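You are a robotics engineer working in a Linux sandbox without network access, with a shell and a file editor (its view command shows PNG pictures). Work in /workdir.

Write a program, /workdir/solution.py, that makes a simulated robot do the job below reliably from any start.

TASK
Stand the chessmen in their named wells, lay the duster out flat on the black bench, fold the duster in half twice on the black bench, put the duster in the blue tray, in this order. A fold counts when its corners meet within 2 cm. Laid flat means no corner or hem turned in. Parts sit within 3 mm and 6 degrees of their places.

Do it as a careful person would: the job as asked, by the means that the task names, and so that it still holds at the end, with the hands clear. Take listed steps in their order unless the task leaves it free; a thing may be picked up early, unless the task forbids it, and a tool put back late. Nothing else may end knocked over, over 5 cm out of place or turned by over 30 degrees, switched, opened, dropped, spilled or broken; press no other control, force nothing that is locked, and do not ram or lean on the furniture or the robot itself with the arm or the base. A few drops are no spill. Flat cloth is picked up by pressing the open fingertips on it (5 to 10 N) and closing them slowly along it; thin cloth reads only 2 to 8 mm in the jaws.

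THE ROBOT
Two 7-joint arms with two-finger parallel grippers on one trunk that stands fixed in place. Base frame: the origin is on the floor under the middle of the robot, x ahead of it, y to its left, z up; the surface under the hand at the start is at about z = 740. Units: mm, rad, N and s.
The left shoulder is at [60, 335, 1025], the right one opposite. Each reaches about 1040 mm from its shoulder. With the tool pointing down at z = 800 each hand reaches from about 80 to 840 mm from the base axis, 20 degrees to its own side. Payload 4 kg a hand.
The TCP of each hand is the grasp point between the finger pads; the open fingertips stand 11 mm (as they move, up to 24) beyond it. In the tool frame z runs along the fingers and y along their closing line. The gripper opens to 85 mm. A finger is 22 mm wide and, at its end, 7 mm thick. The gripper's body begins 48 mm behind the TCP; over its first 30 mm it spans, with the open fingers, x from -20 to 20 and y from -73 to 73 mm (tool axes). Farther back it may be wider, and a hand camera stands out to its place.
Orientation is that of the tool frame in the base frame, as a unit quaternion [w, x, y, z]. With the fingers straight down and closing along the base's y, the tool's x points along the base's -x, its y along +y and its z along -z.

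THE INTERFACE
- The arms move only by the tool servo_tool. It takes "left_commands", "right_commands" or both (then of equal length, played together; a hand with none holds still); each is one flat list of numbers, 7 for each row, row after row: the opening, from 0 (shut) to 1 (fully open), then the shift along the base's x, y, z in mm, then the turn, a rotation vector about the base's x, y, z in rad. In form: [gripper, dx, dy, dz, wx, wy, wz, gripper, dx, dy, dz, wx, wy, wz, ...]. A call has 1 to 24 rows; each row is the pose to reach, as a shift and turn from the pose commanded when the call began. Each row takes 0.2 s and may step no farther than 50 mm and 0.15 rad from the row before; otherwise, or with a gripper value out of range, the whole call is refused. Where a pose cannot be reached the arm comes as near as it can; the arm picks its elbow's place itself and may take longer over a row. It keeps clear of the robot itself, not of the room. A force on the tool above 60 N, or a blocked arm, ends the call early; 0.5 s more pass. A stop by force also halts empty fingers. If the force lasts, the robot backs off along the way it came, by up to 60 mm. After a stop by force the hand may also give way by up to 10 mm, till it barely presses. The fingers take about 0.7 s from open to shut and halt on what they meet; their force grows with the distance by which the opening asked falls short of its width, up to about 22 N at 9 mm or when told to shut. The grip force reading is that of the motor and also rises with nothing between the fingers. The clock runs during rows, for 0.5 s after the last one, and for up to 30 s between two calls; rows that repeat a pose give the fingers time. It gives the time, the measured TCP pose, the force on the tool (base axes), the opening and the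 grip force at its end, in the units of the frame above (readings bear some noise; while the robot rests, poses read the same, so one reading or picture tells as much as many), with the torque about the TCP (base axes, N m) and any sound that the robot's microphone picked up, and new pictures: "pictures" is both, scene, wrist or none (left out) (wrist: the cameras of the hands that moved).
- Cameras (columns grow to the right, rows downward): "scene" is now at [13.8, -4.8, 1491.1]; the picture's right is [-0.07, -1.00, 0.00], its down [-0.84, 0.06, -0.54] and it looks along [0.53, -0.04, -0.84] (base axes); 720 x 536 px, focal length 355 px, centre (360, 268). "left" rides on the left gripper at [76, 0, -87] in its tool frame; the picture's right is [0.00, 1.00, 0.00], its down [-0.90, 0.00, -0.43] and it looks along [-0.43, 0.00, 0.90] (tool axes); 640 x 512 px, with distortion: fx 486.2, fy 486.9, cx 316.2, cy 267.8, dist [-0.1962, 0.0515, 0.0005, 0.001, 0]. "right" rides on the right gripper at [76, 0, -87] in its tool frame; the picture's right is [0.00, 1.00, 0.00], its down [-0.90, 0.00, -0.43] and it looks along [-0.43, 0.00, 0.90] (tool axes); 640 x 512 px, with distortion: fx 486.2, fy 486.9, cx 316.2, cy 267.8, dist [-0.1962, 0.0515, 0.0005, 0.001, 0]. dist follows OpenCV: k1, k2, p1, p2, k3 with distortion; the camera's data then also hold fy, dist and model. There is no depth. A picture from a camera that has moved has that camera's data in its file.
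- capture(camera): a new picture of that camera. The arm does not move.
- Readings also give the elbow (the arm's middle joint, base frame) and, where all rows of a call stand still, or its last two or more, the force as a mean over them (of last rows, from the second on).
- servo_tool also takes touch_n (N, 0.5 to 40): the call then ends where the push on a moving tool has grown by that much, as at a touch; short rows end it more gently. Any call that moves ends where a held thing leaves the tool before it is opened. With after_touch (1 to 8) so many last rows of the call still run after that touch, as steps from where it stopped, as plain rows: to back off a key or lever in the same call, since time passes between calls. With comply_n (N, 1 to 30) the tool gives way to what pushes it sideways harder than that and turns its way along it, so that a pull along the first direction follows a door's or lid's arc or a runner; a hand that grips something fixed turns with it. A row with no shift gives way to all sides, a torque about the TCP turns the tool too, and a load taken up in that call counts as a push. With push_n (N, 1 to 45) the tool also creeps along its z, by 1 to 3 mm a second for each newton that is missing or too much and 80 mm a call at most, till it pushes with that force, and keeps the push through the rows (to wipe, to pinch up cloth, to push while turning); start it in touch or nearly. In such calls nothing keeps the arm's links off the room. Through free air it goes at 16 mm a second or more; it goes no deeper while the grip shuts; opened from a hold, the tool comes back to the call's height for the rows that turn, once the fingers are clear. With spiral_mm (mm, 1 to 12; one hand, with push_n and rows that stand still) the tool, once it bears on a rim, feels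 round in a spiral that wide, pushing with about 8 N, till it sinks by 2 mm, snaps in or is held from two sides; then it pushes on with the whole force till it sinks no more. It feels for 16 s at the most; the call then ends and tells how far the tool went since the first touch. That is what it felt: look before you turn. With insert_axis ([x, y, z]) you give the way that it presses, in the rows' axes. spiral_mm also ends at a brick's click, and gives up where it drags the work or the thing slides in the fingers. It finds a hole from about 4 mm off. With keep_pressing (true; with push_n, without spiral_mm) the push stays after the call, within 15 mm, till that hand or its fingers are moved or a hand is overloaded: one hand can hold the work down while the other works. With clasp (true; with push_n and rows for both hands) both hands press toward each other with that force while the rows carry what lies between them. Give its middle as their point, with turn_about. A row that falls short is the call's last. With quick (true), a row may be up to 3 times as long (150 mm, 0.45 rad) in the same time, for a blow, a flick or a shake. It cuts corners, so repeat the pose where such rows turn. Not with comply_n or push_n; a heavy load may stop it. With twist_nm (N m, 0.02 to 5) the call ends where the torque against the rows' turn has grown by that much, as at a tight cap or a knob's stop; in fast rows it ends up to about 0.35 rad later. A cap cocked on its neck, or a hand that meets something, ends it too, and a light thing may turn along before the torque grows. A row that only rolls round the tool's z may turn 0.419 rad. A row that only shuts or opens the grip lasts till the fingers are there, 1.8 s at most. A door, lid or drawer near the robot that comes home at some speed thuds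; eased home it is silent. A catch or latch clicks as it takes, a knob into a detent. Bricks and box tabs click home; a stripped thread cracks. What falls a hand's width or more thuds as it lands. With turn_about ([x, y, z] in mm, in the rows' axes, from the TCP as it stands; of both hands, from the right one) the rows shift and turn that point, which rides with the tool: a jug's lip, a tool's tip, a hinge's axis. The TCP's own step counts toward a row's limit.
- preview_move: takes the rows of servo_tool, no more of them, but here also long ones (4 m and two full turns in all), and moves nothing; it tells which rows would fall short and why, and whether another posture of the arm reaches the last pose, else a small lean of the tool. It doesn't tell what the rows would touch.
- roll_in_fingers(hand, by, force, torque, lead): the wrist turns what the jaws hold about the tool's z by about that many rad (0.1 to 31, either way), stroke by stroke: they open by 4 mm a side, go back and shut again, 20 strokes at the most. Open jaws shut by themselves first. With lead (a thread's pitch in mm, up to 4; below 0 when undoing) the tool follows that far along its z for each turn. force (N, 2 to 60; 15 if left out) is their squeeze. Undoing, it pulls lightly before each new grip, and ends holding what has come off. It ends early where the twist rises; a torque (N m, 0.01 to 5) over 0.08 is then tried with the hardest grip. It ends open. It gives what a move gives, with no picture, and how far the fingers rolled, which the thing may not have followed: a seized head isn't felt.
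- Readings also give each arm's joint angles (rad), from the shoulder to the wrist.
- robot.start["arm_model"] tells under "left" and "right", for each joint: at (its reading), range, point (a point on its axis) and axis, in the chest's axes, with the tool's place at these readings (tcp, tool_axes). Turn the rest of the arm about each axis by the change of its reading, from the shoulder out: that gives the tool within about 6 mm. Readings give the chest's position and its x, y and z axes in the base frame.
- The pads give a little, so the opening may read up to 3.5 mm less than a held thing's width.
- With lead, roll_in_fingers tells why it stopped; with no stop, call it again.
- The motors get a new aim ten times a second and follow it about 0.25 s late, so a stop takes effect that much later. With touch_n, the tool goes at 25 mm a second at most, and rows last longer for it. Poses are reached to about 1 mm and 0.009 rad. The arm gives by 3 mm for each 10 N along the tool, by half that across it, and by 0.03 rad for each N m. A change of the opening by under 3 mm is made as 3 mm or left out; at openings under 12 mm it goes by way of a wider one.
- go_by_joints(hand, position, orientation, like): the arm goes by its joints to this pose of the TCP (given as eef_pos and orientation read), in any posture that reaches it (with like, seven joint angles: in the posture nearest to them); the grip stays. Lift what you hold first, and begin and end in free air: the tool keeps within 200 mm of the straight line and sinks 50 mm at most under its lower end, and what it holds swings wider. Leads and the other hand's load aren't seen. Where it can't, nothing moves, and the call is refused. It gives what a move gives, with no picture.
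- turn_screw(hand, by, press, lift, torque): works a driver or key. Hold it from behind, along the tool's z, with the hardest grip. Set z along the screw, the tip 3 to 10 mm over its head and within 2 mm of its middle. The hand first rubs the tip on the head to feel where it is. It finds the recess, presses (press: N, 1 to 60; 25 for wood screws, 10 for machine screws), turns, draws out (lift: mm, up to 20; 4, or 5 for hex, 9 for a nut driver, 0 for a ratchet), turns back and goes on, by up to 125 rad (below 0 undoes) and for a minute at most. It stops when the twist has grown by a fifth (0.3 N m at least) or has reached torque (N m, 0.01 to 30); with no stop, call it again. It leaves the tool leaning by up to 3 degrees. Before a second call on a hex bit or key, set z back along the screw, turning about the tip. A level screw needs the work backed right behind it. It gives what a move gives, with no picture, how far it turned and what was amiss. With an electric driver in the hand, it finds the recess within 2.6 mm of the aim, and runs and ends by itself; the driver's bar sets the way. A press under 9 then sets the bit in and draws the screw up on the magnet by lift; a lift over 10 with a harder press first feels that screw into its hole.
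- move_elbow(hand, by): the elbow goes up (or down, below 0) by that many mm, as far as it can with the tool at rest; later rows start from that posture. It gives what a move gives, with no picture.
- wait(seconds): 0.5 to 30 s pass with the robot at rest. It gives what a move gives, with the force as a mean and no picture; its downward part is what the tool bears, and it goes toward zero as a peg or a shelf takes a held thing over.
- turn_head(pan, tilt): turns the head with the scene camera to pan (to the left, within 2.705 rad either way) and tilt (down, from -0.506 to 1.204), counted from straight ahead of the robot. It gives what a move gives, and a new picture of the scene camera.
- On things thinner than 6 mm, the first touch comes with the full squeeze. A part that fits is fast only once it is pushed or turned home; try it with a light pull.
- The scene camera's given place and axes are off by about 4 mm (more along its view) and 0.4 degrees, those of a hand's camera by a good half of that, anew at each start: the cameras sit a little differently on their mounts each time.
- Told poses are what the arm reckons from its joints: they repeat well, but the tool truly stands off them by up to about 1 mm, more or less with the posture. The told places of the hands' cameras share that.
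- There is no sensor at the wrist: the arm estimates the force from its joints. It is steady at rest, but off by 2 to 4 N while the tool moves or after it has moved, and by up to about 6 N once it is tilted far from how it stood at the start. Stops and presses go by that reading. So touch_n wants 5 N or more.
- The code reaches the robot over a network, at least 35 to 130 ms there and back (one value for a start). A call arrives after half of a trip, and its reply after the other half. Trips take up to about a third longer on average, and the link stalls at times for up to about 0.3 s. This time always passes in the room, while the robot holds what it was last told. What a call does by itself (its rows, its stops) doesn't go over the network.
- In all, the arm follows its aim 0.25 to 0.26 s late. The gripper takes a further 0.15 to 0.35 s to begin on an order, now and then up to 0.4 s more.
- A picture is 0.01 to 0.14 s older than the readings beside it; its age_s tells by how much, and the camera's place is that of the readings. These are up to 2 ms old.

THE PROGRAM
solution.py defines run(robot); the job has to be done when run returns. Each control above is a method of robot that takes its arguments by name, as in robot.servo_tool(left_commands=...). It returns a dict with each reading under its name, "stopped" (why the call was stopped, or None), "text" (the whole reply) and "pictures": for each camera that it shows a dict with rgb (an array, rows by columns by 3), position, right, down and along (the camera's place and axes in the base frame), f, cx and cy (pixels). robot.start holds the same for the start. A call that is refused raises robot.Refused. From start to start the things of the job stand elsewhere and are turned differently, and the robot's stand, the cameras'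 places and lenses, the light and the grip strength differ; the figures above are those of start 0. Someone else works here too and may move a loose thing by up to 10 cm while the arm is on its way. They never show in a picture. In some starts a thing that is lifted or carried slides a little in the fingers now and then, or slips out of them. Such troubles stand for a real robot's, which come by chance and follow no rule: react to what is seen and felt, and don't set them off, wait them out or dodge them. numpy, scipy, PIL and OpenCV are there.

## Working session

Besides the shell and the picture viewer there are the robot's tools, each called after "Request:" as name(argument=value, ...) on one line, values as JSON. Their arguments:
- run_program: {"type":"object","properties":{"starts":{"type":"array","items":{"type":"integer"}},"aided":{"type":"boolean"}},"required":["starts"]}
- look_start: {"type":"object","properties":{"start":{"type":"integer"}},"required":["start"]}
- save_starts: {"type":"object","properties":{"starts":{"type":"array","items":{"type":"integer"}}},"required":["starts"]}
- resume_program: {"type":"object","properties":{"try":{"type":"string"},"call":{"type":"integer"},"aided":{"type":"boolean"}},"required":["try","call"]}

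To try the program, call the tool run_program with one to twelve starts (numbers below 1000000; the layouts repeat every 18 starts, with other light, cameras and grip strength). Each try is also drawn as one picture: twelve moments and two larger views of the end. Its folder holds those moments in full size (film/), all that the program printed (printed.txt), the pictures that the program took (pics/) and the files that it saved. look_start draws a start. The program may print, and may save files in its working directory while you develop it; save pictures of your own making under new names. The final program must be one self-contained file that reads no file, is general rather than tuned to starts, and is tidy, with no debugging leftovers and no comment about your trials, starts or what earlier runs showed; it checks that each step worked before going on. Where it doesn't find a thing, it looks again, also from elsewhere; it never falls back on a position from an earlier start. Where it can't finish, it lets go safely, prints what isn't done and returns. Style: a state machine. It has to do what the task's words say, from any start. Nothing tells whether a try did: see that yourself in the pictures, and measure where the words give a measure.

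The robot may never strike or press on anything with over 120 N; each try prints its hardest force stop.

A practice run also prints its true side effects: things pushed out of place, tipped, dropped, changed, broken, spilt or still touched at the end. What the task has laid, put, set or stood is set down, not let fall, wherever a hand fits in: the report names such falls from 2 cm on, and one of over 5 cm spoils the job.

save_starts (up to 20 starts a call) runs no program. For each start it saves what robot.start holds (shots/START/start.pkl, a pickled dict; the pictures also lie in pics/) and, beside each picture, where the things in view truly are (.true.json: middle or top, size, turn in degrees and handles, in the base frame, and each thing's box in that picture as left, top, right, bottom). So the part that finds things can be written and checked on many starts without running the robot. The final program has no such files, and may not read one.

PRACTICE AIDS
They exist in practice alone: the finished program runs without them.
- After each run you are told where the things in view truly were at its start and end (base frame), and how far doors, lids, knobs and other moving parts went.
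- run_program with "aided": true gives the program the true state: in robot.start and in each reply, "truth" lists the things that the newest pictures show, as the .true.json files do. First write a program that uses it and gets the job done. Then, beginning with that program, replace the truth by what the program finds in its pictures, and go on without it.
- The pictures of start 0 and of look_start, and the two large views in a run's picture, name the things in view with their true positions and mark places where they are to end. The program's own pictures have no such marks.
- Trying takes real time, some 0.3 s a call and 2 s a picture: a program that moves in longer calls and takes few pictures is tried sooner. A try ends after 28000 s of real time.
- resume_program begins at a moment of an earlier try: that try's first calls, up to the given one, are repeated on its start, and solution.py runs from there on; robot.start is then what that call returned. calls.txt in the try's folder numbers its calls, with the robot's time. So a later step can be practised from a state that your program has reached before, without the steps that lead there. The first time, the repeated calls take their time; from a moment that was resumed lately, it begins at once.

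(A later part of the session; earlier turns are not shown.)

Request:
run_program(starts=[2,14], aided=true)

```text
start 2: the program ran to its end; ended at 399 s after 187 calls; force stops 0; side effects: none; picture: runs/020_start2/film.png
truly, at the start (base frame, mm): cream show stand middle [536.0, 348.0, 752.0], turned -153.0 degrees; red bishop middle [384.0, 375.0, 771.0], turned -88.0 degrees; red queen middle [285.0, 439.0, 779.0], turned -148.0 degrees; red king middle [308.0, 561.0, 786.0], turned -20.0 degrees; red bishop middle [270.0, 332.0, 771.0], turned 26.0 degrees; red rook middle [381.0, 543.0, 766.0], turned 86.0 degrees; red knight middle [494.0, 529.0, 769.0], turned -169.0 degrees; red knight middle [326.0, 343.0, 769.0], turned 58.0 degrees; red rook middle [386.0, 286.0, 766.0], turned -3.0 degrees; duster middle [566.0, 137.0, 760.0], its own corners [[603.0, 106.0, 741.0], [564.0, 43.0, 741.0], [525.0, 126.0, 773.0], [602.0, 208.0, 741.0]], 22% lying open; tray top [440.0, -280.0, 744.0], turned -90.0 degrees; leaflet middle [841.0, 344.0, 873.0], turned -87.0 degrees; blue tray middle [440.0, -280.0, 751.0], turned -90.0 degrees
truly, at the end (base frame, mm): cream show stand middle [536.0, 348.0, 752.0], turned -153.0 degrees; red queen middle [285.0, 439.0, 779.0], turned -148.0 degrees; red king middle [308.0, 561.0, 786.0], turned -20.0 degrees; red bishop middle [270.0, 332.0, 771.0], turned 26.0 degrees; red knight middle [326.0, 343.0, 769.0], turned 58.0 degrees; red rook middle [386.0, 286.0, 766.0], turned -3.0 degrees; duster middle [397.0, -155.0, 762.0], its own corners [[436.0, -197.0, 750.0], [427.0, -140.0, 742.0], [516.0, -62.0, 756.0], [422.0, -113.0, 741.0]], 27% lying open; black bench top [610.0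, 80.0, 740.0], turned -90.0 degrees; tray top [445.0, -289.0, 744.0], turned -90.0 degrees; blue tray middle [445.0, -289.0, 751.0], turned -90.0 degrees
short right [391.0, -178.6, 958.0] [380.0, -480.0, 1060.0] [-0.4, 0.2, 9.9] [-2.2, -0.3, -2.5, 1.9, -0.2, 1.0, 1.3] ]
chest axes: [[1.0, 0.0, 0.0], [0.0, 1.0, 0.0], [0.0, 0.0, 1.0]]
head pan, tilt: [-0.168, 0.997]
stopped in row 3 (left hand): the held thing left the tool; the commanded pose is now the measured one
4 the right hand did not arrive: stopped in row 3 (left hand): the held thing left the tool; the commanded pose is now the measured one
short left [307.9, -70.6, 965.3] [315.1, -83.7, 955.7] [-0.2, 1.6, 8.7] [0.9, 0.4, -0.1, 1.7, 0.1, 0.9, 0.7] .047]
right joints allow a turn about the tool's z of: [0.0, -2.967]
chest position: [-0.2, 0.2, 1024.8]
chest axes: [[1.0, 0.0, 0.0], [0.0, 1.0, 0.0], [0.0, 0.0, 1.0]]
head pan, tilt: [-0.168, 0.997]
5 the left hand did not arrive: out of reach
short left [309.9, -71.9, 961.6] [315.3, -80.9, 955.7] [0.4, 1.3, 5.5] [1.2, 0.4, 0.2, 1.7, -0.1, 0.9, 0.7] .524]
right joints allow a turn about the tool's z of: [0.0, -2.967]
chest position: [-0.2, 0.2, 1024.8]
chest axes: [[1.0, 0.0, 0.0], [0.0, 1.0, 0.0], [0.0, 0.0, 1.0]]
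head pan, tilt: [-0.168, 0.997]
6 the left hand did not arrive: out of reach
0.22 [2:227] 0.40 [2:202] 0.68 [1] 0.43 [2:264] 0.31 ERR 0.27 ERR 0.27 ERR 0.27

start 14: the program crashed; ended at 239 s after 97 calls; force stops 0; side effects: none; picture: runs/020_start14/film.png
truly, at the start (base frame, mm): cream show stand middle [528.0, 270.0, 752.0], turned -31.0 degrees; red bishop middle [300.0, 388.0, 771.0], turned 55.0 degrees; red queen middle [305.0, 319.0, 779.0], turned -173.0 degrees; red king middle [559.0, 412.0, 786.0], turned -13.0 degrees; red bishop middle [287.0, 447.0, 771.0], turned 32.0 degrees; red rook middle [441.0, 477.0, 766.0], turned -168.0 degrees; red knight middle [285.0, 503.0, 769.0], turned 13.0 degrees; red knight middle [344.0, 243.0, 769.0], turned -154.0 degrees; red rook middle [248.0, 255.0, 766.0], turned 75.0 degrees; duster middle [458.0, 90.0, 760.0], its own corners [[526.0, 83.0, 742.0], [517.0, -7.0, 741.0], [399.0, 114.0, 742.0], [497.0, 204.0, 741.0]], 27% lying open; black bench top [610.0, 30.0, 740.0], turned -90.0 degrees; tray top [440.0, -330.0, 744.0], turned -90.0 degrees; blue tray middle [440.0, -330.0, 751.0], turned -90.0 degrees; leaflet middle [811.0, 221.0, 873.0], turned -94.0 degrees
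truly, at the end (base frame, mm): cream show stand middle [528.0, 270.0, 752.0], turned -31.0 degrees; red bishop middle [300.0, 388.0, 771.0], turned 55.0 degrees; red queen middle [305.0, 319.0, 779.0], turned -173.0 degrees; red king middle [559.0, 412.0, 786.0], turned -13.0 degrees; red bishop middle [287.0, 447.0, 771.0], turned 32.0 degrees; red rook middle [441.0, 477.0, 766.0], turned -168.0 degrees; red knight middle [285.0, 503.0, 769.0], turned 13.0 degrees; red knight middle [344.0, 243.0, 769.0], turned -154.0 degrees; red rook middle [248.0, 255.0, 766.0], turned 75.0 degrees; duster middle [469.0, -44.0, 749.0], its own corners [[573.0, -142.0, 741.0], [621.0, 14.0, 741.0], [534.0, -49.0, 743.0], [358.0, 10.0, 741.0]], 44% lying open; black bench top [610.0, 30.0, 740.0], turned -90.0 degrees; tray top [440.0, -330.0, 744.0], turned -90.0 degrees; blue tray middle [440.0, -330.0, 751.0], turned -90.0 degrees; leaflet middle [811.0, 221.0, 873.0], turned -94.0 degrees
0.0, 0.0], [0.0, 1.0, 0.0], [0.0, 0.0, 1.0]]
head pan, tilt: [-0.168, 0.995]
2 the left hand did not arrive: out of reach
short left [525.3, 63.6, 1059.4] [531.8, 40.3, 1059.6] [0.1, 0.5, 6.3] [3.1, -0.9, 1.6, 1.1, 0.9, 1.8, -1.8] 22]
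right joints allow a turn about the tool's z of: [2.443, -5.236]
chest position: [0.2, -0.1, 1024.8]
chest axes: [[1.0, 0.0, 0.0], [0.0, 1.0, 0.0], [0.0, 0.0, 1.0]]
head pan, tilt: [-0.168, 0.995]
3 the left hand did not arrive: out of reach
short left [524.2, 64.4, 1060.4] [531.8, 39.7, 1059.6] [-0.2, 0.8, 6.2] [3.1, -0.9, 1.6, 1.1, 0.9, 1.8, -1.8] 22]
right joints allow a turn about the tool's z of: [2.443, -5.236]
chest position: [0.2, -0.1, 1024.8]
chest axes: [[1.0, 0.0, 0.0], [0.0, 1.0, 0.0], [0.0, 0.0, 1.0]]
head pan, tilt: [-0.168, 0.995]
4 the left hand did not arrive: out of reach
short left [525.9, 60.7, 1058.9] [531.8, 39.7, 1059.6] [0.6, 0.6, 5.1] [3.1, -0.9, 1.7, 1.1, 0.9, 1.8, -1.8] 22]
right joints allow a turn about the tool's z of: [2.443, -5.236]
chest position: [0.2, -0.1, 1024.8]
chest axes: [[1.0, 0.0, 0.0], [0.0, 1.0, 0.0], [0.0, 0.0, 1.0]]
head pan, tilt: [-0.168, 0.995]
5 the left hand did not arrive: out of reach
short left [525.3, 64.3, 1059.7] [531.8, 39.7, 1059.6] [0.3, 0.6, 6.2] [3.1, -0.9, 1.6, 1.1, 0.9, 1.8, -1.8] 22]
right joints allow a turn about the tool's z of: [2.443, -5.236]
chest position: [0.2, -0.1, 1024.8]
chest axes: [[1.0, 0.0, 0.0], [0.0, 1.0, 0.0], [0.0, 0.0, 1.0]]
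head pan, tilt: [-0.168, 0.995]
6 the left hand did not arrive: out of reach
short left [524.5, 63.9, 1059.5] [531.8, 39.6, 1059.6] [0.1, 0.5, 6.2] [3.1, -0.9, 1.6, 1.1, 0.9, 1.8, -1.8] 22]
right joints allow a turn about the tool's z of: [2.443, -5.236]
chest position: [0.2, -0.1, 1024.8]
chest axes: [[1.0, 0.0, 0.0], [0.0, 1.0, 0.0], [0.0, 0.0, 1.0]]
head pan, tilt: [-0.168, 0.995]
Traceback (most recent call last):
  File "solution.py", line 1672, in run
    else: job.scan(c); hist.append(f"{true_duster(b)['lies_open']:.2f}")
          ~~~~~~~~^^^
  File "solution.py", line 1442, in scan
    self.body.play(paths)
    ~~~~~~~~~~~~~~^^^^^^^
  File "solution.py", line 222, in play
    raise Setback(f'the {arm.name} hand did not arrive: {why}')
<run_path>.Setback: the left hand did not arrive: out of reach
```

```bash
cd /workdir; ls; wc -l src/*.py dev/*.py; ls runs | tail -8
```

```text
__pycache__
dev
pics
runs
shots
solution.py
src
start0
    76 src/a_head.py
   161 src/b_arm.py
    63 src/c_view.py
    91 src/d_colour.py
   171 src/e_chess.py
   198 src/f_stand.py
   115 src/g_hand.py
    92 src/h_duster.py
   381 src/k_chessjob.py
   216 src/m_clothjob.py
    84 dev/cl.py
     3 dev/crops.py
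    57 dev/dbg.py
    52 dev/e.py
     4 dev/e_chess.py
    26 dev/layouts.py
  1621 dev/lib.py
    14 dev/mont.py
    23 dev/t_pieces.py
    19 dev/t_stand.py
     4 dev/tips.py
    68 dev/xlib.py
  3539 total
014_start7
015_start7
016_start7
017_start7
018_start7
019_start7
020_start14
020_start2
```

```bash
cd /workdir; cat src/a_head.py src/b_arm.py src/c_view.py
```

```text
"""Stand the chessmen in their wells, then lay out, fold and put away the duster.

Units are mm, rad and N, in the robot's base frame. The job is a state machine (class Job);
every state looks before it acts and checks its own result.
"""
import itertools

import cv2
import numpy as np
from scipy import ndimage
from scipy.optimize import least_squares, linear_sum_assignment
from scipy.spatial.transform import Rotation

UP = np.array([0.0, 0.0, 1.0])
BENCH_Z = 740.0


class Setback(Exception):
    """A step did not work; the state machine looks again and retries."""


# ---------------------------------------------------------------- geometry

def unit(v):
    v = np.asarray(v, float)
    return v / max(np.linalg.norm(v), 1e-9)


def wrap(angle, period=2 * np.pi):
    return (angle + period / 2) % period - period / 2


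def heading(angle):
    return np.array([np.cos(angle), np.sin(angle)])


def bearing(v):
    return float(np.arctan2(v[1], v[0]))


def left_of(v):
    return np.array([-v[1], v[0]])


def at_height(xy, z):
    """Points in the plane, lifted to height z."""
    xy = np.asarray(xy, float)[..., :2]
    return np.concatenate([xy, np.broadcast_to(z, xy.shape[:-1])[..., None]], -1)


def turn(rotvec):
    return Rotation.from_rotvec(rotvec).as_matrix()


def turn_z(angle):
    return turn([0.0, 0.0, angle])


def rotvec_of(matrix):
    return Rotation.from_matrix(matrix).as_rotvec()


TOOL_DOWN = np.diag([-1.0, 1.0, -1.0])


def tool_frame(yaw, lean=0.0):
    """Fingers down, the camera looking toward `yaw`; `lean` swings the fingers that way too."""
    return turn_z(yaw) @ TOOL_DOWN @ turn([0.0, -lean, 0.0])


def swing_and_yaw(frame):
    """Splits a tool frame into a swing away from straight down and a yaw."""
    axis = np.cross(-UP, frame[:, 2])
    swing = unit(axis) * np.arctan2(np.linalg.norm(axis), -frame[2, 2])
    return swing, bearing(-(turn(-swing) @ frame)[:, 0])


# ---------------------------------------------------------------- arms

FULL_OPENING = 85.0
UPPER_ARM, FOREARM, WRIST_TO_TCP = 421.0, 314.4, 309.5
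ROWS_PER_CALL = 20


def fingertip_reach(opening):
    """How far the fingertips stand beyond the TCP at this opening."""
    return np.interp(opening, [0, 20, 43, 65, 85], [24.0, 23.6, 21.6, 17.5, 11.0])


class Arm:
    """One arm: its readings, what it can reach, and straight paths for it."""

    def __init__(self, body, name):
        self.body, self.name = body, name
        self.side = 1 if name == 'left' else -1
        self.shoulder = np.array([60.0, 335.0 * self.side, 1025.0])
        self.grip = min(self.opening, FULL_OPENING)

    def reading(self, key):
        return np.array(self.body.readings[f'{self.name}_{key}'], float)

    @property
    def position(self):
        return self.reading('eef_pos')

    @property
    def frame(self):
        return Rotation.from_quat(np.roll(self.reading('orientation'), -1)).as_matrix()

    @property
    def opening(self):
        return float(self.reading('opening'))

    @property
    def roll(self):
        return np.pi - self.side * self.reading('joint angles')[6]

    def posture(self, position, frame):
        """With the elbow up: shoulder-to-wrist span, wrist bend, wrist roll (0..2 pi), bearing."""
        reach = np.asarray(position, float) - WRIST_TO_TCP * frame[:, 2] - self.shoulder
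        span = np.linalg.norm(reach)
        cos_rise = (UPPER_ARM ** 2 + span ** 2 - FOREARM ** 2) / (2 * UPPER_ARM * span)
        rise = np.arccos(np.clip(cos_rise, -1, 1)) + np.arcsin(reach[2] / span)
        elbow = UPPER_ARM * np.append(np.cos(rise) * unit(reach[:2]), np.sin(rise))
        forearm = unit(reach - elbow)
        hinge = unit(np.cross(forearm, frame[:, 2]))
        bend = np.arccos(np.clip(forearm @ frame[:, 2], -1, 1))
        roll = np.arctan2(-hinge @ frame[:, 0], hinge @ frame[:, 1]) % (2 * np.pi)
        return span, bend, roll, bearing(reach)

    def can_reach(self, position, frame):
        span, bend, roll, _ = self.posture(position, frame)
        return 256 < span < 718 and 0.25 < bend < 1.95 and abs(roll - np.pi) < 2.85

    def path(self, waypoints, step=45.0, start=None):
        """Rows (grip, position, frame) through waypoints (position, frame), either may be None.

        The wrist turns the way round that keeps its last joint in range.
        """
        position, frame, roll = self.position if start is None else start, self.frame, self.roll
        swing, yaw = swing_and_yaw(frame)
        toward = bearing(position - WRIST_TO_TCP * frame[:, 2] - self.reading('elbow'))
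        rows = []
        for goal, goal_frame in waypoints:
            goal = position if goal is None else np.asarray(goal, float)
            keep_frame = goal_frame is None
            goal_frame = frame if keep_frame else goal_frame
            goal_swing, goal_yaw = swing_and_yaw(goal_frame)
            _, _, goal_roll, goal_toward = self.posture(goal, goal_frame)
            expected = 0.0 if keep_frame else goal_roll - roll + wrap(goal_toward - toward)
            yaw_change = expected + wrap(goal_yaw - yaw - expected)
            swing_change = np.linalg.norm(goal_swing - swing)
            count = int(np.ceil(max(np.linalg.norm(goal - position) / step,
                                    (abs(yaw_change) + swing_change) / 0.14, 1)))
            for t in np.arange(1, count + 1) / count:
                between = turn(swing + t * (goal_swing - swing)) @ tool_frame(yaw + t * yaw_change)
                rows.append((self.grip, position + t * (goal - position), between))
            roll += yaw_change - wrap(goal_toward - toward)
            position, frame, swing, yaw, toward = goal, goal_frame, goal_swing, goal_yaw, goal_toward
        return rows

    def move(self, *waypoints, step=45.0, grip=None):
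        if grip is not None:
            self.grip = grip
        self.body.play({self: self.path(waypoints, step)})

    def shift(self, by, step=45.0, **options):
        """A straight move relative to the commanded pose. Tells whether it was stopped."""
        count = int(np.clip(np.ceil(np.linalg.norm(by) / step), 1, 24))
        rows = [[self.grip / FULL_OPENING, *np.multiply(by, (k + 1) / count), 0, 0, 0]
                for k in range(count)]
        return self.body.servo({self: rows}, **options)

    def set_grip(self, opening, rows=1, **options):
        steps = np.linspace(self.grip, opening, rows + 1)[1:]
        self.grip = opening
        self.body.servo({self: [[g / FULL_OPENING, 0, 0, 0, 0, 0, 0] for g in steps]}, **options)


class Body:
    """The robot: both arms, the head and the cameras."""

    def __init__(self, robot):
        self.robot = robot
        self.readings = dict(robot.start)
        self.left, self.right = Arm(self, 'left'), Arm(self, 'right')
        self.arms = (self.left, self.right)
        self.mount_errors = {}

    def call(self, control, **arguments):
        try:
            reply = getattr(self.robot, control)(**arguments)
        except self.robot.Refused as refusal:
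            raise Setback(f'{control} was refused: {refusal}') from refusal
        self.readings.update(reply)
        return reply

    def servo(self, rows_by_arm, **options):
        commands = {f'{arm.name}_commands': [float(v) for row in rows for v in row]
                    for arm, rows in rows_by_arm.items()}
        return bool(self.call('servo_tool', **commands, **options)['stopped'])

    def play(self, paths, tolerance=8.0):
        """Plays the arms' paths together, and raises a Setback if one does not get there."""
        count = max(len(path) for path in paths.values())
        bases = {arm: (arm.position, arm.frame) for arm in paths}
        for first in range(0, count, ROWS_PER_CALL):
            rows = {arm: [] for arm in paths}
            for arm, path in paths.items():
                origin, origin_frame = bases[arm]
                for k in range(first, min(first + ROWS_PER_CALL, count)):
                    grip, position, frame = path[min(k, len(path) - 1)]
                    rows[arm].append([grip / FULL_OPENING, *(position - origin),
                                      *rotvec_of(frame @ origin_frame.T)])
                arm.grip, bases[arm] = grip, (position, frame)
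            stopped = self.servo(rows)
            for arm, (position, frame) in bases.items():
                if (np.linalg.norm(arm.position - position) > tolerance
                        or np.linalg.norm(rotvec_of(frame @ arm.frame.T)) > 0.08):
                    why = self.readings['stopped'] if stopped else 'out of reach'
                    log('short',arm.name,arm.position,position,rotvec_of(frame @ arm.frame.T)*57,arm.reading('joint angles'),self.readings['text'][-200:]) #DBG
                    raise Setback(f'the {arm.name} hand did not arrive: {why}')

    def move_both(self, left_waypoints, right_waypoints, step=45.0):
        self.play({self.left: self.left.path(left_waypoints, step),
                   self.right: self.right.path(right_waypoints, step)})

    def look(self, camera):
        picture = self.call('capture', camera=camera)['pictures'][camera]
        return View(picture, self.mount_errors.get(camera))

    def aim_head(self, point):
        """Turns the head toward a point and returns its view."""
        pan = bearing(point)
        tilt = min(np.arctan2(1490.0 - point[2], np.hypot(point[0], point[1])), 1.2)
        return View(self.call('turn_head', pan=pan, tilt=float(tilt))['pictures']['scene'])


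# ---------------------------------------------------------------- pictures

class View:
    """A picture without lens distortion, and its pinhole camera."""

    def __init__(self, picture, mount_error=None):
        self.rgb = np.ascontiguousarray(picture['rgb'])
        self.valid = np.ones(self.rgb.shape[:2], bool)
        self.f = float(picture['f'])
        self.centre = np.array([picture['cx'], picture['cy']], float)
        if 'dist' in picture:
            self._undistort(picture)
        axes = np.array([picture[k] for k in ('right', 'down', 'along')], float).T
        self.told = np.array(picture['position'], float), Rotation.from_matrix(axes).as_matrix()
        self.correct(np.zeros(6) if mount_error is None else mount_error)

    def _undistort(self, picture, border=45):
        height, width = self.valid.shape
        lens = np.array([[self.f, 0, self.centre[0]],
                         [0, picture.get('fy', self.f), self.centre[1]], [0, 0, 1]])
        self.centre = self.centre + border
        pinhole = np.array([[self.f, 0, self.centre[0]], [0, self.f, self.centre[1]], [0, 0, 1]])
        u, v = cv2.initUndistortRectifyMap(lens, np.array(picture['dist'], float), None, pinhole,
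                                           (width + 2 * border, height + 2 * border), cv2.CV_32FC1)
        self.rgb = cv2.remap(self.rgb, u, v, cv2.INTER_LINEAR, borderMode=cv2.BORDER_REPLICATE)
        self.valid = (u > 1) & (u < width - 2) & (v > 1) & (v < height - 2)

    def correct(self, mount_error):
        """Applies the camera's mounting error: a shift and a turn in its own axes."""
        position, axes = self.told
        self.position = position + axes @ mount_error[:3]
        self.axes = axes @ turn(mount_error[3:])

    def project(self, points):
        local = (np.asarray(points, float) - self.position) @ self.axes
        return self.centre + self.f * local[..., :2] / np.maximum(local[..., 2:], 1.0)

    def rays(self, pixels):
        return at_height((np.asarray(pixels, float) - self.centre) / self.f, 1.0) @ self.axes.T

    def on_plane(self, pixels, z):
        rays = self.rays(pixels)
        return self.position + rays * (z - self.position[2]) / np.minimum(rays[..., 2:], -1e-3)

    def sample(self, image, points):
        """The image's values where these points appear; zero outside the picture."""
        pixels = self.project(points).astype(np.float32)
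        return pick(image, pixels)

    def sees(self, points):
        return self.sample(self.valid, points) > 0.99


def pick(image, pixels):
    """Bilinear samples of an image at an array of pixel positions."""
    image = np.asarray(image, np.float32)
    flat = np.asarray(pixels, np.float32).reshape(-1, 2)
    width = 1024
    padded = np.resize(flat, (-(-max(len(flat), 1) // width), width, 2))
    values = cv2.remap(image, padded, None, cv2.INTER_LINEAR).reshape(-1, *image.shape[2:])
    return values[:len(flat)].reshape(np.shape(pixels)[:-1] + image.shape[2:])
```

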